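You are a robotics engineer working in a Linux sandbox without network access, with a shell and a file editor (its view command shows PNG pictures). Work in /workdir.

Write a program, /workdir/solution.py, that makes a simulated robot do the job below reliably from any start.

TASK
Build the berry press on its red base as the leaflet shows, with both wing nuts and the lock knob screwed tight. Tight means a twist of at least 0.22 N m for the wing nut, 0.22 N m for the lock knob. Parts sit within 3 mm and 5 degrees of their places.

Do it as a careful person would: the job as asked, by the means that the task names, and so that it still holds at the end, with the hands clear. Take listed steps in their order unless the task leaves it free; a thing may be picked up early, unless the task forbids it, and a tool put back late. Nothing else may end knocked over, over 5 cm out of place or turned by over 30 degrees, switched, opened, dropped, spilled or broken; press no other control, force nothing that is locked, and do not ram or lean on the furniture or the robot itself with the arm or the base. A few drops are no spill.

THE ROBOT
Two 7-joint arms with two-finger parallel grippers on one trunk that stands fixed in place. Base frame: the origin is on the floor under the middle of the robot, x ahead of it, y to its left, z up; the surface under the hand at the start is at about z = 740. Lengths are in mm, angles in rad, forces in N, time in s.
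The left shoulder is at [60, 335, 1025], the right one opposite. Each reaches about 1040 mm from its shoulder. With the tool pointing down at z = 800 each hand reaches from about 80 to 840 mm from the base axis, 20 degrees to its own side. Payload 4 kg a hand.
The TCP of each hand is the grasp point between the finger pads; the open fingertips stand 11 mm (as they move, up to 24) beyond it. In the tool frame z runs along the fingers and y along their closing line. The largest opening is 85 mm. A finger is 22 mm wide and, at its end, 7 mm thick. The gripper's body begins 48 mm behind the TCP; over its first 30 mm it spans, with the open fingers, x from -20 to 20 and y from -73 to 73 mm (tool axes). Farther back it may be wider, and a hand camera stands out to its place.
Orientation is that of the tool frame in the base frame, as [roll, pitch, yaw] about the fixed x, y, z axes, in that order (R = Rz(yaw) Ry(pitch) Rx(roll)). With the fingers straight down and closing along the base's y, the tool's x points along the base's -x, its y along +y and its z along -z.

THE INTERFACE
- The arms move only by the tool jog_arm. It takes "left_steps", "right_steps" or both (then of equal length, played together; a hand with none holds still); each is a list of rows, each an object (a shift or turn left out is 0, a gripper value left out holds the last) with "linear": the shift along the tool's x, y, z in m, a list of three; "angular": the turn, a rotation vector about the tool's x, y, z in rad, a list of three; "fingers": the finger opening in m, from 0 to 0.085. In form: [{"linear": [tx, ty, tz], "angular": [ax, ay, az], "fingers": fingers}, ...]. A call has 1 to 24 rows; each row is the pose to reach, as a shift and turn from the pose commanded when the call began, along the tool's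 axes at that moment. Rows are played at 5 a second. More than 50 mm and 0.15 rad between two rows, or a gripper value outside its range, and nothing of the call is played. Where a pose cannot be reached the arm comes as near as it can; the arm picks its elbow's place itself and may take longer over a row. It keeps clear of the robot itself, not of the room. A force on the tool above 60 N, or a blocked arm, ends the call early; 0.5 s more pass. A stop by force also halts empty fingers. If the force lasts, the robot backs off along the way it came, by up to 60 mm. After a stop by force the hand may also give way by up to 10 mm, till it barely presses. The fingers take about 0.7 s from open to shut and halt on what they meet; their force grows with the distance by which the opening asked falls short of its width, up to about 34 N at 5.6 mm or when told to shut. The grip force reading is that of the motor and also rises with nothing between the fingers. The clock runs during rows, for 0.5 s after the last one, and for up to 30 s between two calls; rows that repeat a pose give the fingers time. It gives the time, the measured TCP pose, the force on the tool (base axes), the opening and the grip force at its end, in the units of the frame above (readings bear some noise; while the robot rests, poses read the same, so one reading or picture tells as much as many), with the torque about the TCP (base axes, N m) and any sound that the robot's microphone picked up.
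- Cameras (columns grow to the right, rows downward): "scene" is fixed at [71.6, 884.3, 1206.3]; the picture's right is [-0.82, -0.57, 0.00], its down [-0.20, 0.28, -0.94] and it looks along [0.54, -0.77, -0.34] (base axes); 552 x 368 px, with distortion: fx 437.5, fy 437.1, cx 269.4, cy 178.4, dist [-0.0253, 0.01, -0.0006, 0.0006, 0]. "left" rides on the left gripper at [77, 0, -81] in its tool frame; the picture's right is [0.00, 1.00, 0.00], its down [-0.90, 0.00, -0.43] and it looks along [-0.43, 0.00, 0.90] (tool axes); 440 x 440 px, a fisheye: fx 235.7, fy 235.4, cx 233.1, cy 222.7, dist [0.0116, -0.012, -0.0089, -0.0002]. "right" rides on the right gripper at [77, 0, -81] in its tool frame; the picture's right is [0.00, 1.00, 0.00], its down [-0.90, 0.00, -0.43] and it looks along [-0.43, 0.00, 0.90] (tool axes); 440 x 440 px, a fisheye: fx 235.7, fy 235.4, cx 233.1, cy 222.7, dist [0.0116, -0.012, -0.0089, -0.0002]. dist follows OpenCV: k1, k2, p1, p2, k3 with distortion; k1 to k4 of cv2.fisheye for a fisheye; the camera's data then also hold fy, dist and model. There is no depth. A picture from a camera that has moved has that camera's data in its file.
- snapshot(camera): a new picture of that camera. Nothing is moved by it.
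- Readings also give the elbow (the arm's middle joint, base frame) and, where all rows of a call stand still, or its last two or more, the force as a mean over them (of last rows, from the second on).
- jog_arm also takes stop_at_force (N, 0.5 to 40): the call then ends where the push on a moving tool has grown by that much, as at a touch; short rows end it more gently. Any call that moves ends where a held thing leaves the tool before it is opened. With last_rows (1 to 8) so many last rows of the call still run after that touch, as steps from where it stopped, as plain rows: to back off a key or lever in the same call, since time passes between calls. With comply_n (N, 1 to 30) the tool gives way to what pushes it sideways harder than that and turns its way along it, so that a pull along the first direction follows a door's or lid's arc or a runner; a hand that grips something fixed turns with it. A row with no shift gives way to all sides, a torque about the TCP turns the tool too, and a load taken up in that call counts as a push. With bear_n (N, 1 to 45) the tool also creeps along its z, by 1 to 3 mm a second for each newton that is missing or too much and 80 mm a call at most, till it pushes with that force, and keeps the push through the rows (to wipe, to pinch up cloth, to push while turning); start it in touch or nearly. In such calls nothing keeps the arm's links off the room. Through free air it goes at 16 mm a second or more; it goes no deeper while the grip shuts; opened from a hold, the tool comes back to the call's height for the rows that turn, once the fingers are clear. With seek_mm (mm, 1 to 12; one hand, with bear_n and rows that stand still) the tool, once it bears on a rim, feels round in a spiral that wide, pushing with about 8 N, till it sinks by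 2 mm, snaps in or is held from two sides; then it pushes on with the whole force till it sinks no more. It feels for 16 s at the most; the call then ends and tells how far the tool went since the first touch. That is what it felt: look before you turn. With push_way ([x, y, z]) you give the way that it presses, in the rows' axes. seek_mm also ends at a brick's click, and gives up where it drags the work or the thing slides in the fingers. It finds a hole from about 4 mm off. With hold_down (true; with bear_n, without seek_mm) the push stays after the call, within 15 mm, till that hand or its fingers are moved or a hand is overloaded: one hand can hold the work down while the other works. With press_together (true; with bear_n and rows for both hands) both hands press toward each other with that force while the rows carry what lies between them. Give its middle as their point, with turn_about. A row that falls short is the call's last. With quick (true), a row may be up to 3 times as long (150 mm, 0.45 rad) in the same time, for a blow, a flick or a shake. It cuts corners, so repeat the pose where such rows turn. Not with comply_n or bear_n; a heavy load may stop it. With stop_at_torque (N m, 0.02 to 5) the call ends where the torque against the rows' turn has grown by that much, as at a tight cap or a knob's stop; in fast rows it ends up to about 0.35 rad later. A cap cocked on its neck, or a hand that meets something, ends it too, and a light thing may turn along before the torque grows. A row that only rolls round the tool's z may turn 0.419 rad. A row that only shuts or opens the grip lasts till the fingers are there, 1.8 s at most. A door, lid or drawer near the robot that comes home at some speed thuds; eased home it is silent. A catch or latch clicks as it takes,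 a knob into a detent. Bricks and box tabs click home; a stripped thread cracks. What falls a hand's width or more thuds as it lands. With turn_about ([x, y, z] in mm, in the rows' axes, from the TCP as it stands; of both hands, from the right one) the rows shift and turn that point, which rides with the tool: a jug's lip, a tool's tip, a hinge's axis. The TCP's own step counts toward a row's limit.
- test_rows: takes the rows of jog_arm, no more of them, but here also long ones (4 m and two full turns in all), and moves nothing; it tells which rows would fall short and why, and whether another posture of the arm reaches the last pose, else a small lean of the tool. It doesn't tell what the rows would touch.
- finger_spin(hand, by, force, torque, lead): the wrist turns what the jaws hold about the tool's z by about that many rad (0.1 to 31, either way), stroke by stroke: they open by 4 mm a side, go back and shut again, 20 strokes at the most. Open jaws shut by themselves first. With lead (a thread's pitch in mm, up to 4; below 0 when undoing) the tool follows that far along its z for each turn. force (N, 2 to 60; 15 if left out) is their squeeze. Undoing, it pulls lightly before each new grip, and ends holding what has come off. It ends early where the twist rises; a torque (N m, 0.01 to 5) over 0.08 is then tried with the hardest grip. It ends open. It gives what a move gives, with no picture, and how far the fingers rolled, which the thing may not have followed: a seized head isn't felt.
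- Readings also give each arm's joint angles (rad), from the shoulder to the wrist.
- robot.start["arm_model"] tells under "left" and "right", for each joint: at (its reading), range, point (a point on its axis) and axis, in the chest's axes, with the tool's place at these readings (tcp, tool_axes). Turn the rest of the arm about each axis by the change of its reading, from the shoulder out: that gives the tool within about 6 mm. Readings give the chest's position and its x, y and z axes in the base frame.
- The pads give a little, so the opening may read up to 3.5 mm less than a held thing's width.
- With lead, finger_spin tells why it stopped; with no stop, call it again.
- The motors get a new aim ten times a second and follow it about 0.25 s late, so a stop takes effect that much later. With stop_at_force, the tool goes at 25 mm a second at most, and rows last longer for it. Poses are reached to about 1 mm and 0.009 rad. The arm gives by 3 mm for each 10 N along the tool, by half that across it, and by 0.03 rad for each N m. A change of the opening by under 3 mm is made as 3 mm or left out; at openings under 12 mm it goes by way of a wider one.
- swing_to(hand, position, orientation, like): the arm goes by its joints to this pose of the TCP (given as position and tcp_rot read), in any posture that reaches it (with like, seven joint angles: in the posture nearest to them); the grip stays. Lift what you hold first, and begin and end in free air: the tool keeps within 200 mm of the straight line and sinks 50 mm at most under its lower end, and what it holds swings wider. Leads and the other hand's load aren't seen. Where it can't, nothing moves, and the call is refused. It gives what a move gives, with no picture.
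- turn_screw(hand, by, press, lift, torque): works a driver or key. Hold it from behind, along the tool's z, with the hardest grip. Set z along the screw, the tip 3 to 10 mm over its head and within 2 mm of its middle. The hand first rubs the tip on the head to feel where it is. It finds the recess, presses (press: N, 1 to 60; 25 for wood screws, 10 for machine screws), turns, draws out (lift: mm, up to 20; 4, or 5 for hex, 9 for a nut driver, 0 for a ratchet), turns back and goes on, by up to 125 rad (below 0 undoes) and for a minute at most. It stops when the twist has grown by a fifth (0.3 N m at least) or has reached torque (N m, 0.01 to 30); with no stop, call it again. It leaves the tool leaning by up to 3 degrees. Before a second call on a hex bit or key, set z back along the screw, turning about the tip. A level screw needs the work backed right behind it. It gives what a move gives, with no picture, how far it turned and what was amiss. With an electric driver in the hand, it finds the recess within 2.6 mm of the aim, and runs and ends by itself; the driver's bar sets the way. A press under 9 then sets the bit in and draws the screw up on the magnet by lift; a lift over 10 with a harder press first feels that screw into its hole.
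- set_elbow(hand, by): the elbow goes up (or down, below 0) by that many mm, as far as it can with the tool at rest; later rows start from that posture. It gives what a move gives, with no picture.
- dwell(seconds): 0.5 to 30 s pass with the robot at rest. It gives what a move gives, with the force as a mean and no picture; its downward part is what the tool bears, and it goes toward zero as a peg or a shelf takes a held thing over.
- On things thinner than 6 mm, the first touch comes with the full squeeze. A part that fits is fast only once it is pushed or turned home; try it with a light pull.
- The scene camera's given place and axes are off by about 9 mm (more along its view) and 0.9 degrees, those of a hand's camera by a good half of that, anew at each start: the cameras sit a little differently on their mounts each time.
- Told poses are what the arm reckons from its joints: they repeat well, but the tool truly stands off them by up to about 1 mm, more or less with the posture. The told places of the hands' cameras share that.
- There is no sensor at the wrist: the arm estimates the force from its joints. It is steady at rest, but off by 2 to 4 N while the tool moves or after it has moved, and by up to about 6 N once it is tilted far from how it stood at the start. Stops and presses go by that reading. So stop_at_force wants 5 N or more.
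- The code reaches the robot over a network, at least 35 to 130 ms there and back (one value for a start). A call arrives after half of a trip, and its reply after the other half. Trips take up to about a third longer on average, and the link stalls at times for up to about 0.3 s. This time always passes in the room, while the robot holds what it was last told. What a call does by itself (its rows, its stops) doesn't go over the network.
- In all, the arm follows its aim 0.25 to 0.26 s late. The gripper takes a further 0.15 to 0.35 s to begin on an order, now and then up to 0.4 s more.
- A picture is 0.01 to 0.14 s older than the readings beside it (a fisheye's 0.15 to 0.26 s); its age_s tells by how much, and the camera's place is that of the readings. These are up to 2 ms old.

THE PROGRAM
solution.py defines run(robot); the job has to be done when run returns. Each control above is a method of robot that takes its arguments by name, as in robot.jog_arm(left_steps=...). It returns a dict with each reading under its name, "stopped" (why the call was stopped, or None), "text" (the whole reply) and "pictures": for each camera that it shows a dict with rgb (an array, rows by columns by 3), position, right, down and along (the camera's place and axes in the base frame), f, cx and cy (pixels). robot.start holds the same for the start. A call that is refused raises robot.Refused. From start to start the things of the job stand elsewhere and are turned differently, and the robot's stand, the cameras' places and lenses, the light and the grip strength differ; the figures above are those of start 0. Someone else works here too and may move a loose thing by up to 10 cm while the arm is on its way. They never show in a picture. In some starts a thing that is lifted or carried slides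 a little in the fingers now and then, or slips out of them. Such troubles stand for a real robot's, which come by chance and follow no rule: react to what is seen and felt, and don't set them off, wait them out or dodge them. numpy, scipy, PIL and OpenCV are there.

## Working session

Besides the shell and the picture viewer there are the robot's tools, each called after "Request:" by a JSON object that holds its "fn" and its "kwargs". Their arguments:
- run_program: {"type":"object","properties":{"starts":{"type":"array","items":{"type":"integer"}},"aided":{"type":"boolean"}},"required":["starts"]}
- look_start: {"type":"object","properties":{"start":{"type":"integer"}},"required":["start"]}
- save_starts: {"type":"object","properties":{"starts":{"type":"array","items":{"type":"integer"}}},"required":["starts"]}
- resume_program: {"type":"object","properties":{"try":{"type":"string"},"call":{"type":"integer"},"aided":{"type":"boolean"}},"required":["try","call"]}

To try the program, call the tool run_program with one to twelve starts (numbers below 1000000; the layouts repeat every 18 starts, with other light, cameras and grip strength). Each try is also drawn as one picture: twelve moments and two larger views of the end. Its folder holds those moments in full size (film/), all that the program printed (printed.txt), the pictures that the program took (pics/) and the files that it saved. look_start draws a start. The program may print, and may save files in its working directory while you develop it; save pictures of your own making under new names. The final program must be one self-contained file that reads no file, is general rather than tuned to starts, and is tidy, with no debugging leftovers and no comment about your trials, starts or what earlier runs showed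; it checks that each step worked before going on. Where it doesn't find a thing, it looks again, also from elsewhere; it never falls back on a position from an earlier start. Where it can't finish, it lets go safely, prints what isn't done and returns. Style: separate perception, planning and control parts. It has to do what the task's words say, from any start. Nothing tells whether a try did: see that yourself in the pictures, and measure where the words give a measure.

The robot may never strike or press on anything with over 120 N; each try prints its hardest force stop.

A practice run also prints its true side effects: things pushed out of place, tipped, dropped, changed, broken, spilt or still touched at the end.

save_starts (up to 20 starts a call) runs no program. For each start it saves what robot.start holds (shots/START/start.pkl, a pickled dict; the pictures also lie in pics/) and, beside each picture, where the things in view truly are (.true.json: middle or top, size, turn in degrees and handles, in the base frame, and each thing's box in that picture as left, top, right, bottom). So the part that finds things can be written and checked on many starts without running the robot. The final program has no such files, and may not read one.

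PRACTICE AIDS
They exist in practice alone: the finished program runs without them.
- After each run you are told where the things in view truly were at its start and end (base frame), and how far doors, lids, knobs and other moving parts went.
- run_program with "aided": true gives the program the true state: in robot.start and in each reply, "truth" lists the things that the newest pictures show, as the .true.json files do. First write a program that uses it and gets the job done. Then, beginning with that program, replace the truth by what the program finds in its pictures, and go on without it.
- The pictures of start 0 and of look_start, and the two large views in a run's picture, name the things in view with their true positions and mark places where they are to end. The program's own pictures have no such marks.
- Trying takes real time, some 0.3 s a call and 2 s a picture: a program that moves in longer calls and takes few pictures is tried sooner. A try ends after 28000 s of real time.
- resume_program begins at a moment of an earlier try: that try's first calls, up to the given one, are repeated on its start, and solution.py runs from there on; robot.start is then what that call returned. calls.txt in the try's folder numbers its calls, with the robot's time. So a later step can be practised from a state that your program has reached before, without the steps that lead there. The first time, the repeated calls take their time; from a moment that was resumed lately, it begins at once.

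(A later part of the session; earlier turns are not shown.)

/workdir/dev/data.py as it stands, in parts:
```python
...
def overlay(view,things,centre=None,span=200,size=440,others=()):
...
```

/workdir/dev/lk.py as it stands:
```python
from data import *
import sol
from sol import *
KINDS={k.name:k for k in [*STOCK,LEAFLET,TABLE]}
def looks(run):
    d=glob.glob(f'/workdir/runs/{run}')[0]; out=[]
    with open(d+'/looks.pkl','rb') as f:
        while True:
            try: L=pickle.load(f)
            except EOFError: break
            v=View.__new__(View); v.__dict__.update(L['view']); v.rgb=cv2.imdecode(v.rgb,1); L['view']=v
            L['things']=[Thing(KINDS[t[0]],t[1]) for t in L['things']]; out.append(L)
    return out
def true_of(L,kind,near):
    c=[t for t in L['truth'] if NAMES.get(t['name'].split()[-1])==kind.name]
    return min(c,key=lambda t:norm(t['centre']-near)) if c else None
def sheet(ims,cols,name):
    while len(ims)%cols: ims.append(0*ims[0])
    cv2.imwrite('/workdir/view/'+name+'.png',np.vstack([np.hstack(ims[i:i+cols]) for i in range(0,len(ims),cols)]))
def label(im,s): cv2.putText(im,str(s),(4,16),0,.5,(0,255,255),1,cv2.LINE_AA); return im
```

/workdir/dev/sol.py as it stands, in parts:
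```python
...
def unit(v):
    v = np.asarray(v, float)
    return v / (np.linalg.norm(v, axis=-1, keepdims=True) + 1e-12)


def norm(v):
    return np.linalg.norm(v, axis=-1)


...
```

```bash
cd /workdir/runs; for s in 1013 1009 1007; do echo == $s; grep 'tight M\|stroke' 012_start$s/log.txt | awk '/stroke/{printf "\nS%s M%s r%s %s ", $4,$6,$(NF>14?14:NF-1),($0~/stopped/?"STOP":""); next} {printf "%s ", $5}' | awk '{printf "%s | ", $0; if (NF>6) print ""}' | cut -c1-700; done
```

```text
== 1013
 | S0 M0.00 r-0.90   | S1 M-0.11 r-0.90   | S2 M0.08 r-0.90   | S3 M-0.24 rroll   | S4 M-0.12 r-0.90   | S5 M-0.06 rroll   | S6 M-0.02 r-0.90   | S7 M-0.02 r-0.90   | S8 M-0.12 r-0.90   | S9 M0.05 r-0.90   | S10 M-0.02 r-0.90   | S11 M-0.07 r-0.90   | S12 M-0.12 r-0.90   | S13 M-0.15 r-0.90   | S14 M0.08 r-0.90   | S15 M-0.10 r-0.90   | S16 M-0.01 r-0.90   | S17 M0.04 r-0.89   | S18 M-0.03 rroll   | S19 M-0.08 r-0.89   | S20 M-0.24 rroll  0.19 0.25 0.22 0.24 0.34 0.24 0.22 0.18 0.24 0.28 0.31 0.28 0.32 0.32  | 
S21 M-0.18 r0.84  0.20 0.38 0.26 0.22 0.26 0.26 0.30 0.39 0.37 0.35 0.31 0.31 0.28 0.17  | 
S22 M-0.12 r0.88  0.40 0.13 0.16 0.15 0.23 0.18 0.26 0.22 0.27 0.28 0.18 0.22 0.22 0.28  | 
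S23 M-0.19 r0.88  0.40 0.50 0.38 0.40 0.22 0.30 0.23 0.40 0.42 0.44 0.25 0.21 0.21 0.29  | 
S24 M-0.28 r0.87  0.12 0.29 0.31 0.44 0.45 0.43 0.40 0.44 0.23 0.35 0.47 0.42 0.33 0.43  | 
S25 M-0.25 r0.89  0.53 0.29 0.21 0.34 0.14 0.33 0.33 0.33 0.34 0.28 0.35 0.26 0.19 0.34  | 
S26 M-0.08 r0.87  0.47 0.34 0.36 0.35 0.51 0.28 0.29 0.36 0.51 0.30 0.33 0.30 0.25 0.29  | 
S27 M-0.16 r0.71  0.38 0.39 0.48 0.32 0.43 0.40 0.40 0.46 0.36 0.33 0.27 0.30 0.32 0.27  | 
S28 M-0.08 r0.89  0.28 0.39 0.38 0.17 0.47 0.38 0.41 0.41 0.38 0.46 0.47 0.38 0.31 0.44  | 
S29 M-0.26 r0.86  0.38 0.33 0.39 0.28 0.23 0.39 0.25 0.23 0.39 0.38 0.31 0.28 0.28 0.30  | 
S30 M-0.31 r0.86  0.24 0.37 0.36 0.29 0.39 0.32 0.30 0.45 0.29 0.32 0.42 0.33 0.45 0.46  | 
== 1009
 | S0 M0.07 r-0.90   | S1 M0.05 r-0.90   | S2 M0.26 r-0.90   | S3 M0.03 rroll   | S4 M0.07 rroll   | S5 M0.11 r-0.90   | S6 M0.09 r-0.91   | S7 M0.11 r-0.90   | S8 M0.10 r-0.91   | S9 M0.07 r-0.90   | S10 M0.12 r-0.90   | S11 M-0.05 r-0.90   | S12 M0.09 rroll   | S13 M0.11 r-0.90   | S14 M-0.02 r-0.90   | S15 M0.06 r-0.90   | S16 M-0.03 r-0.90   | S17 M0.05 r-0.90   | S18 M0.10 r-0.90   | S19 M0.00 rroll   | S20 M0.01 r0.29  0.22 0.24 0.30 0.23 0.16 0.19 0.14 0.11 0.21 0.22 0.27 0.24 0.27 0.24  | 
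S21 M-0.07 rroll  0.29 0.29 0.17 0.12 0.14 0.12 0.19 0.27 0.23 0.28 0.28 0.23 0.15 0.20  | 
S22 M-0.17 rroll  0.19 0.19 0.12 0.13 0.11 0.14 0.10 0.23 0.19 0.19 0.15 0.15 0.15 0.20  | 
S23 M-0.10 rroll  0.14 0.21 0.22 0.19 0.24 0.19 0.13 0.15 0.18 0.25 0.20 0.22 0.27 0.22  | 
S24 M-0.21 rroll  0.24 0.07 0.21 0.29 0.35 0.26 0.35 0.27 0.20 0.11 0.07 0.15 0.08 0.22  | 
S25 M-0.14 rroll  0.23 0.20 0.18 0.15 0.14 0.15 0.09 0.24 0.22 0.27 0.22 0.17 0.32 0.18  | 
S26 M-0.22 r0.43  0.30 0.30 0.31 0.31 0.33 0.35 0.19 0.24 0.22 0.22 0.18 0.29 0.21 0.21  | 
S27 M0.40 r-0.90   | S28 M-0.05 rroll  0.20 0.16 0.16 0.25 0.20 0.30 0.16 0.24 0.29 0.30 0.24 0.29 0.25 0.28  | 
S29 M-0.06 rroll  0.34 0.30 0.33 0.24 0.25 0.19 0.18 0.17 0.27 0.23 0.22 0.18 0.29 0.24  | 
S30 M-0.05 r0.56  0.36 0.28 0.24 0.17 0.21 0.25 0.27 0.25 0.33 0.24 0.22 0.18 0.16 0.27  | 
S31 M-0.07 rroll  0.36 0.32 0.27 0.26 0.16 0.20 0.28 0.34 0.34 0.26 0.15 0.23 0.28 0.37  | 
S32 M-0.12 r0.80  0.30 0.28 0.25 0.31 0.34 0.33 0.28 0.17 0.22 0.14 0.16 0.15 0.22 0.24  | 
S33 M-0.19 rroll  0.23 0.16 0.21 0.20 0.24 0.33 0.22 0.32 0.29 0.28 0.22 0.37 0.28 0.29  | 
S34 M-0.22 rroll  0.14 0.14 0.21 0.22 0.16 0.24 0.28 0.34 0.28 0.25 0.37 0.24 0.23 0.32  | 
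S35 M-0.15 rroll  0.28 0.23 0.24 0.25 0.20 0.29 0.29 0.37 0.35 0.18 0.30 0.36 0.36 0.39  | 
S36 M-0.34 r-0.34  0.26 0.26 0.15 0.19 0.19 0.15 0.21 0.19 0.23 0.18 0.19 0.26 0.32 0.30  | 
S37 M-0.26 r0.69  0.33 0.38 0.24 0.25 0.27 0.22 0.21 0.22 0.39 0.24 0.24 0.19 0.21 0.21  | 
S38 M-0.30 r0.56  0.23 0.19 0.17 0.19 0.23 0.30 0.30 0.17 0.25 0.16 0.23 0.23 0.22 0.22  | 
S39 M-0.18 rroll  0.34 0.18 0.17 0.25 0.29 0.28 0.22 0.14 0.19 0.22 0.18 0.32 0.26 0.28  | 
== 1007
 | S0 M-0.17 r-0.90   | S1 M-0.07 r-0.89   | S2 M-0.23 r-0.91  -0.11 -0.13 -0.11 -0.08 -0.07 -0.15 -0.22 -0.11 -0.12 -0.14 -0.09 -0.08 -0.06 -0.14  | 
S3 M-0.04 r-0.90   | S4 M-0.08 r-0.90   | S5 M-0.14 r-0.90   | S6 M-0.11 r-0.90   | S7 M-0.09 rroll  0.02 -0.01 -0.08 -0.12 -0.11 -0.16 -0.22 -0.12 -0.13 -0.14 -0.15 -0.13 -0.17 -0.15  | 
S8 M-0.09 r-0.90   | S9 M-0.18 r-0.90   | S10 M-0.12 r-0.90   | S11 M-0.07 r-0.90   | S12 M-0.21 r-0.90  -0.18 -0.12 -0.12 -0.05 -0.18 -0.14 -0.14 -0.01 -0.07 -0.09 -0.12 -0.07 -0.04 -0.09  | 
S13 M-0.13 r-0.90   | S14 M-0.12 r-0.90   | S15 M-0.07 r-0.90   | S16 M-0.09 r-0.91   | S17 M-0.13 rroll   | S18 M0.04 r-0.89   | S19 M-0.12 rroll  0.14 0.00 0.10 0.05 0.07 0.07 0.17 0.10 0.14 0.14 0.36 0.23 0.27 0.23  | 
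S20 M-0.20 r0.83  0.18 0.09 0.11 0.03 0.20 0.09 0.12 0.15 0.12 0.13 0.13 0.09 0.21 0.16  | 
S21 M-0.30 rroll  -0.01 0.07 0.03 0.12 0.13 0.10 0.24 0.00 0.05 0.15 0.09 0.23 0.13 0.24  | 
S22 M-0.20 rroll  0.15 0.08 0.13 0.09 0.26 0.23 0.19 0.14 0.13 0.16 0.14 0.13 0.27 0.24  | 
S23 M-0.18 r0.82  0.30 0.31 0.25 0.17 0.09 0.10 0.26 0.18 0.25 0.21 0.24 0.23 0.29 0.19  | 
S24 M-0.26 rroll  0.00 0.01 0.17 0.17 0.28 0.10 0.13 0.10 0.33 0.35 0.27 0.23 0.14 0.15  | 
S25 M-0.10 r0.84  0.11 0.04 0.14 0.32 0.08 0.25 0.17 0.05 0.16 0.15 0.26 0.32 0.28 0.24  | 
S26 M-0.16 rroll  0.25 0.31 0.20 -0.03 0.11 0.24 0.13 0.19 0.16 0.33 0.14 0.14 0.20 0.21  | 
S27 M-0.43 rroll  -0.07 -0.05 0.02 -0.01 -0.08 0.18 0.17 0.08 0.13 0.16 0.15 0.09 0.30 0.25  | 
S28 M-0.14 rroll  0.37 0.12 0.31 0.01 -0.08 0.16 0.27 0.26 0.39 0.33 0.26 0.14 0.09 0.23  | 
S29 M-0.29 r0.83  0.01 0.10 0.22 0.15 -0.01 0.22 0.03 0.06 0.29 0.23 0.21 0.32 0.29 0.27  | 
S30 M-0.13 r0.86  0.04 0.06 0.30 0.11 0.04 0.07 -0.10 0.06 0.30 0.36 0.31 0.25 0.17 0.32  | 
S31 M-0.40 rroll  0.07 0.09 0.19 0.15 0.27 0.34 0.30 0.07 0.09 0.26 0.24 0.36 0.28 0.29  | 
S32 M-0.20 r0.85  0.12 0.28 0.14 0.37 0.14 0.12 0.00 0.01 0.06 0.22 0.24 0.33 0.12 0.14  | 
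S33 M-0.23 r0.64  0.21 0.16 0.19 0.16 -0.03 0.28 0.29 0.43 0.15 0.17 0.26 0.27 0.23 0.34  | 
S34 M-0.26 rroll  0.04 0.25 0.02 0.12 0.20 0.20 0.39 0.26 0.17 0.11 0.18 0.23 0.26 0.23  | 
S35 M-0.08 r0.89  0.06 0.19 0.08 0.20 0.20 0.04 0.27 0.30 0.32 0.06 0.13 0.13 0.30 0.27  | 
S36 M-0.51 rroll  0.07 0.03 0.07 0.09 -0.07 0.21 0.09 0.20 0.25 0.21 0.14 0.04 0.21 0.33  | 
S37 M-0.55 rroll  -0.07 0.13 0.27 0.04 0.23 0.19 0.24 0.43 0.29 0.29 0.25 0.14 0.22 0.35  | 
S38 M-0.25 r29.4  0.32 0.40 0.18 0.08 0.47 0.30 0.26 0.25 0.29 0.17 0.13 0.17 0.34 0.31  | 
S39 M-0.31 rroll  0.18 0.13 0.21 0.12 0.08 0.20 0.22 0.29 0.33 0.25 0.19 0.05 0.11 0.32  | 
```

```bash
cd /workdir/runs; grep 'tight M\|stroke' 012_start1013/log.txt | sed -n '19,52p' | sed 's/None//' | cut -c1-120; grep -n 'stop_at_torque' 012_start1013/calls.log | sed -n '18,31p' | cut -d' ' -f1,6- | cut -c1-140; grep -h 'ound' 012_*/log.txt | head -3
```

```text
[344 545s]   stroke 18 M -0.03 F [-7.1  0.   3. ] w 29.6 roll -0.90 
[353 559s]   stroke 19 M -0.08 F [-10.5   0.5   1.6] w 29.6 roll -0.89 
[362 574s]   stroke 20 M -0.24 F [ 1.6 -0.5  2.2] w 29.6 roll -0.43 
[364 576s]   tight M 0.19 F [1.4 0.2 1.4] w 29.6 roll -0.46 []
[366 578s]   tight M 0.25 F [0.4 1.1 1.2] w 29.6 roll -0.51 []
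[368 580s]   tight M 0.22 F [1.5 0.3 1.3] w 29.6 roll -0.56 []
[370 582s]   tight M 0.24 F [1.3 0.3 1.8] w 29.6 roll -0.61 []
[372 583s]   tight M 0.34 F [-2.1 -0.2  2. ] w 29.6 roll -0.66 []
[374 585s]   tight M 0.24 F [-0.2 -0.1  0.9] w 29.6 roll -0.71 []
[376 587s]   tight M 0.22 F [-3.2 -1.   0.4] w 30.0 roll -0.76 []
[378 589s]   tight M 0.18 F [ 0.4 -1.2 -0.3] w 30.0 roll -0.81 []
[380 591s]   tight M 0.24 F [ 0.4 -1.3  0.6] w 30.0 roll -0.86 []
[382 592s]   tight M 0.28 F [-0.6 -0.3  0.4] w 29.6 roll -0.91 []
[384 594s]   tight M 0.31 F [-2.5 -0.6  0.5] w 29.6 roll -0.96 []
[386 596s]   tight M 0.28 F [-5.5 -0.8  1.8] w 29.6 roll -1.01 []
[388 598s]   tight M 0.32 F [-2.  -0.6 -0.1] w 29.6 roll -1.06 []
[390 600s]   tight M 0.32 F [-1.1 -0.5  1.1] w 29.6 roll -1.11 []
[399 611s]   stroke 21 M -0.18 F [-3.6 -0.9  2.2] w 29.6 roll 0.84 
[401 613s]   tight M 0.20 F [-1.2 -0.1 -0.1] w 29.6 roll 0.80 []
[403 615s]   tight M 0.38 F [-5.  -1.6  0.3] w 29.6 roll 0.76 []
[405 617s]   tight M 0.26 F [-2.   0.9  0.6] w 29.6 roll 0.70 []
[407 618s]   tight M 0.22 F [-1.4  1.2 -0.3] w 30.0 roll 0.65 []
[409 620s]   tight M 0.26 F [-3.5  2.6 -0.8] w 29.6 roll 0.60 []
[411 622s]   tight M 0.26 F [-2.3  0.5 -1.7] w 29.6 roll 0.55 []
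[413 624s]   tight M 0.30 F [ 0.6  0.9 -1. ] w 29.6 roll 0.50 []
[415 626s]   tight M 0.39 F [-2.1  1.2 -0.7] w 29.6 roll 0.45 []
[417 628s]   tight M 0.37 F [-0.9  0.9  0.3] w 29.6 roll 0.40 []
[419 629s]   tight M 0.35 F [-1.1  2.4  0. ] w 29.6 roll 0.35 []
[421 631s]   tight M 0.31 F [-4.1  0.2  1.1] w 29.6 roll 0.30 []
[423 633s]   tight M 0.31 F [-0.5  2.8 -0.1] w 30.0 roll 0.26 []
[425 635s]   tight M 0.28 F [-0.5  1.   0.3] w 30.0 roll 0.20 []
[427 636s]   tight M 0.17 F [0.2 2.5 0.3] w 29.6 roll 0.15 []
[436 647s]   stroke 22 M -0.12 F [-1.4 -1.8  1.4] w 30.0 roll 0.88 
[438 648s]   tight M 0.40 F [-2.3 -1.2  1.8] w 30.0 roll 0.85 []
334:334 r 15 p[ 573.5  -28.1 1034.2] F[-5.7 -1.5  0. ] M[0.26, -0.1, 0.04] w29.6/36.2 q7 -0.986 
343:343 r 15 p[ 573.8  -27.9 1035.6] F[-6.6  0.4  2.3] M[0.2, -0.07, -0.02] w29.6/36.0 q7 -0.993 
352:352 r 15 p[ 573.5  -27.5 1034. ] F[-10.6   0.5   1.7] M[0.19, -0.29, -0.08] w29.6/35.9 q7 -0.995 
361:361 r 15 p[ 576.3  -29.9 1036.4] F[ 0.1 -0.1  2.1] M[0.26, 0.04, -0.4] w29.6/35.8 q7 -0.557 stopped in row 13 (right hand): the torque g
398:398 r 15 p[ 574.1  -29.8 1034.8] F[-3.5  0.8  0.6] M[-0.17, -0.09, -0.42] w29.6/35.4 q7 0.639 stopped in row 2 (right hand): the torque 
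435:435 r 15 p[ 574.7  -29.6 1034.7] F[-1.4 -1.3  0.8] M[0.06, -0.55, -0.24] w30.0/36.0 q7 0.679 stopped in row 2 (right hand): the torque g
472:472 r 15 p[ 574.5  -29.2 1035.4] F[ 0.3 -0.1  0.8] M[0.18, 0.16, -0.48] w29.6/36.0 q7 0.668 stopped in row 2 (right hand): the torque gr
509:509 r 15 p[ 574.3  -29.2 1034.9] F[-2.5  1.2  1.5] M[-0.06, -0.3, -0.58] w29.6/35.8 q7 0.656 stopped in row 2 (right hand): the torque g
546:546 r 15 p[ 574.4  -29.4 1035.2] F[-1.1  0.5  1.4] M[0.13, -0.22, -0.29] w29.6/35.2 q7 0.681 stopped in row 2 (right hand): the torque g
583:583 r 15 p[ 574.7  -28.5 1035. ] F[-1.1 -0.9  1.9] M[0.27, 0.41, -0.36] w29.6/35.4 q7 0.663 stopped in row 2 (right hand): the torque gr
620:620 r 15 p[ 574.1  -29.3 1035.4] F[-2.5  0.9  0.2] M[0.12, -0.06, -0.46] w29.6/35.7 q7 0.513 stopped in row 3 (right hand): the torque g
657:657 r 15 p[ 574.5  -28.9 1035. ] F[-2.7 -0.4  1.5] M[-0.01, -0.52, -0.15] w29.6/36.0 q7 0.677 stopped in row 2 (right hand): the torque 
694:694 r 15 p[ 574.6  -29.1 1035.4] F[-1.7 -1.   0.4] M[0.19, -0.01, -0.6] w29.6/35.8 q7 0.648 stopped in row 2 (right hand): the torque gr
731:731 r 15 p[ 574.4  -28.8 1035.1] F[ 1.7 -0.1  2.5] M[0.32, 0.68, -0.38] w29.6/35.6 q7 0.651 stopped in row 2 (right hand): the torque gr
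```

```bash
cd /workdir/dev; cat > t37.py <<'E'
from lk import *
ims=[]
for run,c in (('012_start1013',[574.5,-28.5,1018]),('012_start1009',[628,12.5,1018]),('012_start1007',[540,-11,1018])):
    Ls=looks(run); c=np.array(c,float)
    side=[L for L in Ls if unit(L['view'].eye-c)[2]<.3 and norm(L['view'].eye-c)<200 and L['call']>160]
    for L in side[:4]: ims.append(label(overlay(L['view'],[],c-Z*5,70,330),f"{run[-4:]} {L['call']}"))
sheet(ims,4,'a')
E
python3 t37.py
```

```text
(no output)
```

View /workdir/view/a.png

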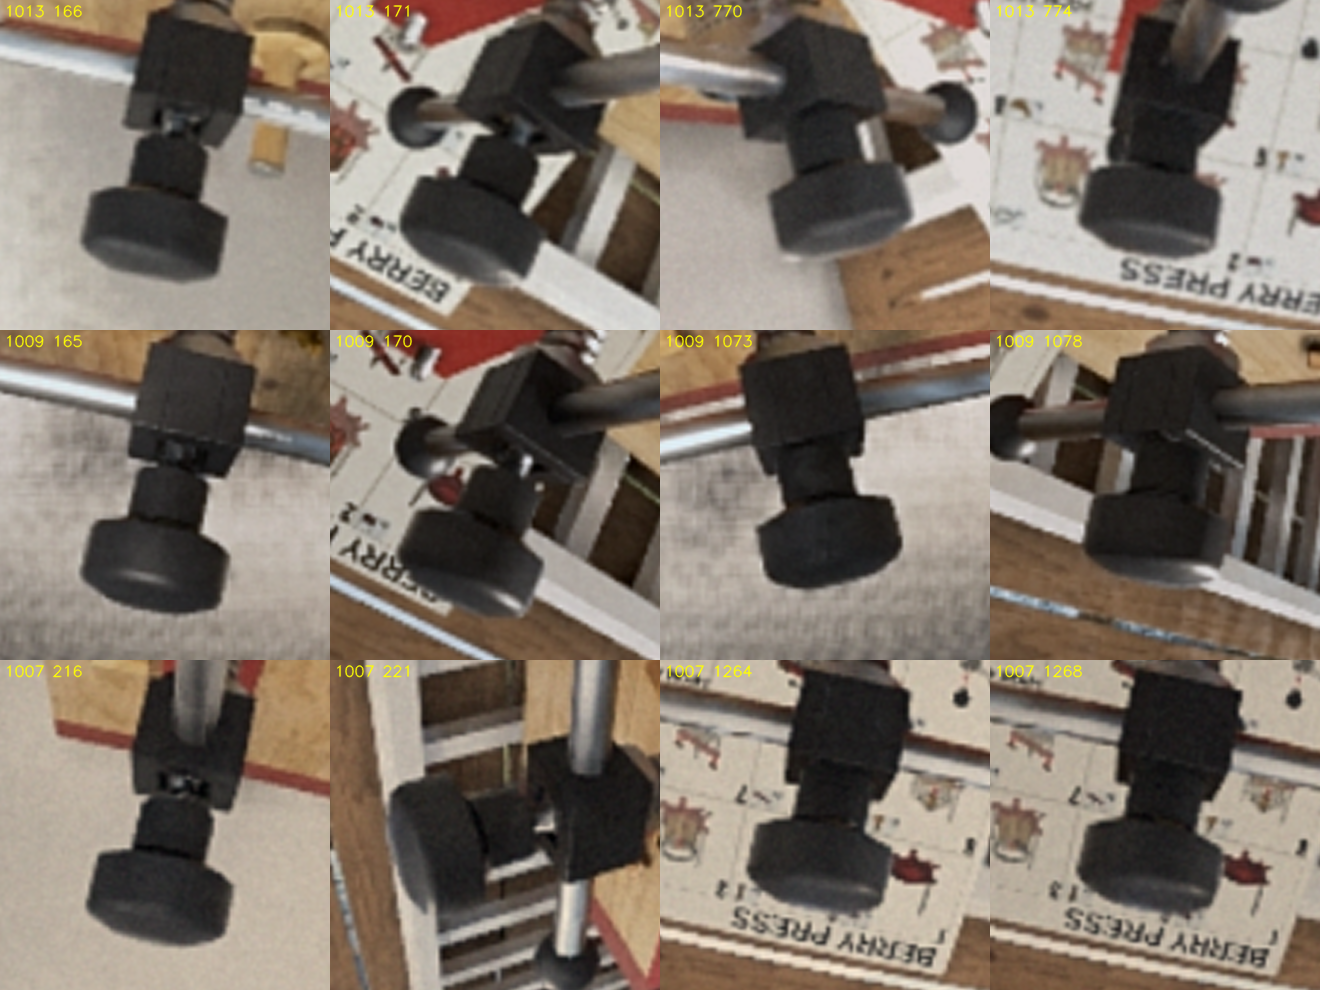

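```bash
cd /workdir; wc -l src/*.py dev/*.py | tail -80; cat src/f_job.py
```

```text
   238 src/a_geometry.py
   180 src/b_models.py
   592 src/c_perception.py
   637 src/d_planning.py
   249 src/e_control.py
   402 src/f_job.py
    69 dev/ba.py
    16 dev/ba2.py
    69 dev/base.py
     4 dev/build.py
     8 dev/cal0.py
    35 dev/calib.py
    28 dev/cam.py
   170 dev/collect.py
    39 dev/data.py
    73 dev/dry.py
    26 dev/elbow.py
    90 dev/exp1.py
    76 dev/exp2.py
    69 dev/exp_common.py
    64 dev/gripfit.py
    20 dev/lk.py
     3 dev/ls.py
    42 dev/m2.py
    21 dev/m3.py
    17 dev/m_base.py
    18 dev/m_rest.py
    56 dev/meas.py
    11 dev/multi.py
    10 dev/sheet.py
  2298 dev/sol.py
    29 dev/t1.py
     6 dev/t10.py
    27 dev/t11.py
    10 dev/t2.py
     9 dev/t20.py
    14 dev/t21.py
    32 dev/t22.py
     4 dev/t23.py
    16 dev/t3.py
    28 dev/t30.py
     9 dev/t31.py
    21 dev/t32.py
    22 dev/t33.py
     9 dev/t34.py
    24 dev/t35.py
    10 dev/t36.py
     7 dev/t37.py
    12 dev/t4.py
     9 dev/t5.py
    12 dev/t6.py
     6 dev/t7.py
    11 dev/t8.py
    10 dev/t9.py
    24 dev/tablefind.py
   112 dev/wrap.py
     6 dev/x1.py
    40 dev/x2.py
  6149 total


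# ======================================================================================
# Control: taking parts up, putting them in, and screwing them tight
# ======================================================================================

NUT_DOWN, KNOB_DOWN = 8.75, 7.0
TIGHT = 0.42


class Stuck(Exception):
    """The job cannot go on."""


class Fitter:
    """The hands' skills. Each checks its outcome and raises Mishap where that is not as it should be."""

    def __init__(self, robot):
        self.crew = Crew(robot)
        self.room, self.arms = self.crew.room, self.crew.arms
        self.lookout = Lookout(self.crew)
        self.fitted = self.lookout.fixed
        self.lost_at = None

    def the(self, kind):
        return next((thing for thing in self.room.things if thing.kind is kind), None)

    def free_seats(self, kind):
        """The free seats for a kind of part, and a cost that has the far ones filled first."""
        seats = seats_of(kind, self.the(SEATS[kind].on))
        taken = [thing.pose[:3, 3] for thing in self.fitted if thing.kind is kind]
        seats = np.array([seat for seat in seats if all(norm(seat[:2, 3] - at[:2]) > 20 for at in taken)])
        return seats, (norm(seats[:, :2, 3]).max() - norm(seats[:, :2, 3])) / 200

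    def lose(self, thing):
        self.room.things = self.room.without(thing)
        self.lost_at = thing.middle

    def confirm(self, arm, thing):
        """Fit a thing anew from where the hand is; tells how it has to be moved to match."""
        fresh = refit(thing, [arm.look()], self.room.without(thing))
        if fresh.score < 0.4:
            self.lose(thing)
            raise Mishap(f'the {thing.kind.name} is not where it was')
        change = fresh.pose @ inverse(thing.pose)
        thing.pose, thing.views = fresh.pose, fresh.views
        return change

    def approach(self, way, closed):
        """Bring the fingers round or behind a thing, as it is seen from close by."""
        arm, thing = way.arm, way.thing
        end = shifted(way.tool, way.slide)
        self.crew.travel(arm, backed(way.tool, STAND_OFF), way.posture, [way.tool, end, shifted(end, LIFT * Z)], way.opening)
        change = self.confirm(arm, thing)
        tool = shifted(way.tool, carry(change, thing.middle) - thing.middle) if thing.kind.round or not closed else change @ way.tool
        if self.room.hand_gap(np.array([tool, tool]), [way.width, way.opening], [thing]).min() < -0.5:
            raise Mishap(f'the {thing.kind.name} needs another grasp')
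        arm.go(backed(tool, 45))
        arm.go(backed(tool, 6), stop_at_force=12) and arm.go(tool, 3, stop_at_force=12)
        self.lose(thing)
        if norm((arm.pose - tool)[:3, 3]) > 3:
            self.room.failures.append(way.tool)
            raise Mishap(f'something is in the way at the {thing.kind.name}')
        return tool

    def shove(self, way):
        """Push a thing along the table, and find it again."""
        arm = way.arm
        self.approach(way, False)
        arm.go(shifted(arm.pose, way.slide), 10, stop_at_force=14)
        arm.go(shifted(arm.pose, 6 * Z - 6 * unit(way.slide)), 8)
        self.room.failures.append(way.tool)
        self.lost_at = self.lost_at + way.slide / 2
        self.recover()

    def fetch(self, pick):
        """Take a thing up and see how it lies in the hand."""
        arm, thing = pick.arm, pick.thing
        level = laid_level(thing)[1] < 0.5
        self.approach(pick, True)
        arm.grip(0)
        if abs(arm.width - pick.width) > 3.5:
            self.room.failures.append(pick.tool)
            arm.grip(pick.opening)
            raise Mishap(f'the grasp of the {thing.kind.name} failed')
        arm.load = Load(thing.kind, inverse(pick.tool) @ pick.body, pick.width, pick.opening)
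        free = shifted(arm.pose, pick.slide + 3 * Z)
        path = stepped([arm.pose, shifted(arm.pose, 3 * Z), free, shifted(free, 12 * Z)], 5, TURN)
        if not (arm.play(path, stop_at_force=25) and arm.go(shifted(free, LIFT * Z), 25)):
            arm.rest(1)
            if arm.holds:
                self.room.failures.append(pick.tool)
                arm.grip(pick.opening)
                arm.load = None
            raise Mishap(f'the {thing.kind.name} did not come up')
        self.check_load(arm, arm.look(), 1.2 if level else 2.5)
        self.lost_at = None

    def check_load(self, arm, view, doubt=0.4):
        """Measure how the held thing lies in the hand."""
        load = arm.load
        if not arm.holds:
            raise Mishap(f'the {load.kind.name} has slipped out')
        pinch = carry(arm.pose, Z * (fingertip(load.width) - 7))
        thing = fit_in_hand(load.kind, arm.carried.pose, arm.pose, pinch, view, self.room.things, doubt)
        if thing.support > 0.3:
            load.held = inverse(arm.pose) @ thing.pose

    def release(self, arm):
        """Let go, and draw the hand back; gives the thing as it was left."""
        thing, opening = arm.carried, arm.load.opening
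        arm.load = None
        arm.grip(opening)
        self.room.things.append(thing)
        arm.go(backed(arm.pose, 24), 8, stop_at_force=15)
        arm.go(backed(arm.pose, STAND_OFF - 24))
        return thing

    def set_down(self, arm):
        """Put the held thing on a free spot of the table."""
        load = arm.load
        near = self.free_seats(load.kind)[0][0, :3, 3]
        for lift in (0, 5, 15):
            ways = self.room.ways(load.kind, *self.room.spots(load.kind, near, lift), load.grasp, LIFT, [arm])
            if ways:
                break
        else:
            raise Stuck(f'there is no place for the {load.kind.name}')
        way = ways[0]
        self.crew.travel(arm, shifted(way.tool, 25 * Z), way.posture, [way.tool, backed(way.tool, STAND_OFF)])
        self.check_load(arm, arm.look())
        tool = way.body @ inverse(load.held)
        arm.go(shifted(tool, 8 * Z), 15, stop_at_force=9) and arm.go(shifted(tool, -0.3 * Z), 1.5, stop_at_force=6)
        thing = self.release(arm)
        thing.pose = shifted(way.body, -Z * lift)
        self.confirm(arm, thing)

    def measure_press(self, arm, view, kind):
        """Fit anew the part of the press that this kind of part goes on; gives its pose as this arm now has it."""
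        carrier = self.the(SEATS[kind].on)
        others = self.room.without(carrier) + ([arm.carried] if arm.load else [])
        fresh = Thing(carrier.kind, carrier.pose).fit([view], [2, 2, 0.6, 0.002, 0.002, 0.01], others, CLOSE_WIDTHS[1:])
        if fresh.support < 0.3:
            return carrier.pose
        level = aimed(np.r_[fresh.pose[:2, 3], carrier.pose[2, 3]], Z, fresh.pose[:3, 0])
        change = level @ inverse(carrier.pose)
        for thing in [self.the(BASE), *self.fitted]:
            thing.pose = change @ thing.pose
        return fresh.pose

    def deliver(self, arm):
        """Bring the held part to a seat and put it in; tells whether there was a way to."""
        load, kind = arm.load, arm.load.kind
        seat, carrier = SEATS[kind], self.the(SEATS[kind].on)
        places, costs, rise = seat.places(*self.free_seats(kind))
        ways = self.room.ways(kind, places, costs, load.grasp, rise, [arm])
        if not ways:
            return False
        way = ways[0]
        release = way.body[2, 3] - carrier.pose[2, 3] - seat.height
        home = inverse(carrier.pose) @ shifted(way.body, -Z * release)
        hover = shifted(way.tool, Z * (seat.clear - release))
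        self.crew.travel(arm, hover, way.posture, [way.tool, backed(way.tool, STAND_OFF)])
        if seat.clear > seat.entry + HOVER:
            self.check_load(arm, arm.look())
            arm.go(shifted(carrier.pose @ home, Z * (seat.entry + HOVER)) @ inverse(load.held), stop_at_force=9)
        if not any(self.insert(arm, home, release, radius) for radius in (4, 6, 8)):
            self.room.failures.append(way.tool)
            raise Mishap(f'the {kind.name} does not go in')
        thing = self.release(arm)
        thing.pose = carrier.pose @ home
        self.check_seated(arm, thing)
        self.fitted.append(thing)
        return True

    def insert(self, arm, home, release, radius):
        """One try at lowering the load into its seat, feeling round so far; it is lifted out again if that fails."""
        load, seat = arm.load, SEATS[arm.load.kind]
        view = arm.look()
        self.check_load(arm, view)
        goal = self.measure_press(arm, view, load.kind) @ home

        def tool_at(height):
            return shifted(goal, Z * height) @ inverse(load.held)

        def height():
            return (arm.carried.pose - goal)[2, 3]

        arm.go(tool_at(seat.entry + 7), 8)
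        if arm.go(tool_at(max(seat.entry - 6, release)), 2, stop_at_force=10) and height() > release + 1:
            arm.go(tool_at(release), 4, stop_at_force=10)
        if height() > release + 1.5 and arm.holds:
            arm.seek(radius)
        self.check_load(arm, arm.look())
        foot = carry(arm.carried.pose, load.kind.corners)
        foot = foot[foot[:, 2] < foot[:, 2].min() + 3.5].mean(0)
        if height() < release + 2 and (load.kind is not STAVE or norm((foot - goal[:3, 3])[:2]) < 6):
            return True
        arm.go(shifted(arm.pose, Z * (seat.entry + HOVER - height())), 10)
        return False

    def check_seated(self, arm, thing):
        """See that a part sits where it should, from more sides if the first look leaves a doubt."""
        views, others = [arm.look()], self.room.without(thing)
        for more in (2, 0):
            fresh = fit_on_seat(thing.kind, thing.pose, views, others)
            if fresh.support > 0.42 and misfit(thing.kind, fresh.pose, thing.pose) < 1:
                return fresh
            views += self.lookout.around(thing.middle, 230, more, [thing])
        if fresh.support > 0.42:
            thing.pose, thing.views = fresh.pose, views
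        else:
            self.lose(thing)
        raise Mishap(f'the {thing.kind.name} is not seated')

    def screw_nut(self, nut):
        """Run a wing nut down its stud with the open fingers as a fork, half a turn a stroke, and tighten it."""
        base, opening, window, play = self.the(BASE), 25, 1.95, 0.72
        centre = carry(inverse(base.pose), nut.pose[:3, 3]) * [1, 1, 0] + Z * (SEATS[NUT].height - NUT_DOWN + 15)
        way = self.room.best_twist(nut, carry(base.pose, centre), TWISTS[NUT])
        if way is None:
            raise Mishap('the wing nut is out of reach')
        arm, place = way.arm, inverse(base.pose) @ way.tool
        above = backed(way.tool, 40)
        self.crew.travel(arm, above, way.posture, [way.tool @ pose(turn=Z * a) for a in (0, window, 0, -window)], opening)
        view = arm.look()
        tool = self.measure_press(arm, view, NUT) @ place
        wings = fit_on_seat(NUT, nut.pose, [view], self.room.without(nut)).pose[:3, 0] @ tool[:3, :3]
        start = (np.arctan2(wings[1], wings[0]) + window) % np.pi - window
        for stroke in range(30):
            arm.roll(start - turn_between(tool, arm.pose) @ tool[:3, 2])
            down = tool @ pose(turn=Z * start)
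            arm.go(backed(down, 36))
            if not arm.go(down, 10, stop_at_force=12):
                arm.go(backed(arm.pose, 30), 10)
                raise Mishap('the fingers do not get round the wing nut')
            done = not arm.roll(window - start, 0.25, stop_at_torque=0.25)
            arm.rest()
            log(f'  stroke {stroke} M {arm.moment @ tool[:3, 2]:.2f} F {arm.force} w {arm.width} roll {turn_between(tool, arm.pose) @ tool[:3, 2]:.2f} {arm.stopped}')
            if done:
                for _ in range(14):
                    arm.roll(0.05)
                    arm.rest()
                    log(f'  tight M {arm.moment @ tool[:3, 2]:.2f} F {arm.force} w {arm.width} roll {turn_between(tool, arm.pose) @ tool[:3, 2]:.2f} {[l for l in D.reply["text"].splitlines() if "ound" in l]}')
            arm.roll(-0.3)
            arm.go(backed(arm.pose, 36))
            arm.look()
            log('  nut', vs(nut))
            if done:
                break
            start = window - play - np.pi
        nut.pose = shifted(nut.pose, -Z * NUT_DOWN)

    def screw_knob(self, knob):
        """Turn the lock knob down its stud, stroke by stroke, and tighten it."""
        bar, opening, window = self.the(CROSSBAR), 40, 0.9
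        centre = Z * (SEATS[KNOB].height - KNOB_DOWN + 23)

        def sweep(T, angles=(0, -window, 0, window)):
            return [turned(T, -Z * a, carry(bar.pose, centre)) for a in angles]

        way = self.room.best_twist(knob, carry(bar.pose, centre), TWISTS[KNOB])
        if way is None:
            raise Mishap('the lock knob is out of reach')
        arm, place = way.arm, inverse(bar.pose) @ way.tool
        self.crew.travel(arm, backed(way.tool, 45), way.posture, sweep(way.tool), opening)
        tool = self.measure_press(arm, arm.look(), KNOB) @ place
        if not arm.go(tool, 10, stop_at_force=12):
            raise Mishap('the fingers do not get round the lock knob')
        for stroke in range(40):
            arm.play(stepped([arm.pose, *sweep(tool, [0, -window])], STEP, TURN))
            arm.grip(0)
            done = not arm.play(sweep(tool, np.linspace(-window, window, 16)[1:]), stop_at_torque=0.38)
            arm.rest()
            log(f'  stroke {stroke} M {arm.moment[2]:.2f} F {arm.force} w {arm.width} roll {turn_between(tool, arm.pose)[2]:.2f} {arm.stopped}')
            if done and arm.width < 20:
                break
            for _ in range(14 * done):
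                arm.play(sweep(arm.pose, [0.05]))
                arm.rest()
                log(f'  tight M {arm.moment[2]:.2f} F {arm.force} w {arm.width} roll {turn_between(tool, arm.pose)[2]:.2f} {[l for l in D.reply["text"].splitlines() if "ound" in l]}')
            firm = abs(arm.moment[2]) > 0.45
            arm.grip(opening)
            arm.look()
            if done and firm:
                break
        arm.go(tool)
        arm.go(backed(arm.pose, 45), 15)
        knob.pose = shifted(knob.pose, -Z * KNOB_DOWN)

    def recover(self):
        """Bring the hands into free air after a mishap, and look for what was lost."""
        for arm in self.arms:
            if arm.load:
                arm.rest(1)
            if arm.load and not arm.holds:
                self.lost_at, arm.load = arm.carried.middle, None
            if not arm.parked and not arm.load and self.lost_at is not None and arm.pose[2, 3] < TABLE_Z + 150:
                arm.go(backed(arm.pose, 20), 8, stop_at_force=20) and arm.go(backed(arm.pose, 45))
        if self.lost_at is not None and not any(arm.load for arm in self.arms):
            spot, self.lost_at = self.lost_at, None
            self.lookout.search_near(spot)


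# ======================================================================================
# The job
# ======================================================================================

ATTEMPTS = 12


class Job(Fitter):
    """Builds the press part by part, in the leaflet's order."""

    def loose(self, kind):
        """The loose parts of a kind: first those on top of others, then those that the growing press would hem in."""
        base = self.the(BASE)
        return sorted((thing for thing in self.room.without(*self.fitted) if thing.kind is kind),
                      key=lambda thing: self.urgency(thing, base), reverse=True)

    @staticmethod
    def urgency(thing, base):
        top = carry(thing.pose, thing.kind.corners)[:, 2].max() - TABLE_Z
        return 4 * ramp(norm((thing.middle - base.pose[:3, 3])[:2]), 230, 140) + ramp(top, 14, 60)

    def choose(self, kind):
        """The best pick of a part of this kind: straight to a seat if that can be done, else to a free spot."""
        seats, costs = self.free_seats(kind)
        targets = [SEATS[kind].places(seats, costs), (*self.room.spots(kind, seats[0, :3, 3]), LIFT)]
        best = None
        for thing in self.loose(kind):
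            bonus = self.urgency(thing, self.the(BASE))
            for direct, places in zip((True, False), targets):
                if best is None or best.cost + bonus > (3 if direct else 4.5):
                    pick = self.room.best_pick(thing, *places)
                    if pick:
                        pick.direct = direct
                        pick.cost += -bonus if direct else 1.5 + 4 * (abs(thing.pose[2, 2]) > 0.95) - min(places[1]) - bonus
                        best = pick if best is None or pick.cost < best.cost else best
        return best

    def make_way(self, kind):
        """Where no part of a kind can be taken: look for missing ones, or push one to a better place."""
        shove = next(filter(None, map(self.room.best_shove, self.loose(kind))), None)
        if shove:
            self.shove(shove)
        elif kind in self.lookout.missing:
            self.lookout.search_everywhere(kind)
        else:
            self.room.failures.clear()
            for thing in self.loose(kind)[:1]:
                self.lookout.search_near(thing.middle)

    def attempt(self, step, *arguments):
        """Repeat a step until it tells that it is done."""
        for _ in range(ATTEMPTS):
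            try:
                if step(*arguments):
                    return True
            except Mishap:
                self.recover()
        return False

    def advance(self, kind):
        """Bring a part of this kind one move nearer to its seat; tells whether it is there now."""
        arm = next((arm for arm in self.arms if arm.load), None)
        if arm is None:
            pick = self.choose(kind)
            if pick is None:
                return self.make_way(kind)
            self.fetch(pick)
            arm = pick.arm
            if not pick.direct:
                return self.set_down(arm)
        return self.deliver(arm) or self.set_down(arm)

    def fit(self, kind):
        if not self.attempt(self.advance, kind):
            raise Stuck(f'a {kind.name} could not be fitted')
        if kind is NUT:
            self.attempt(lambda: self.screw_nut(self.fitted[-1]) or True)
        if kind is KNOB:
            self.attempt(lambda: self.screw_knob(self.fitted[-1]) or True)

    def build(self):
        self.lookout.first_survey()
        if self.the(BASE) is None:
            self.lookout.search_everywhere(BASE)
        if self.the(BASE) is None:
            raise Stuck('the base was not found')
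        for kind in PARTS:
            while sum(thing.kind is kind for thing in self.fitted) < STOCK[kind]:
                self.fit(kind)


def run(robot):
    cv2.setNumThreads(1)
    job = Job(robot)
    try:
        job.build()
    except Stuck as reason:
        print(reason)
```

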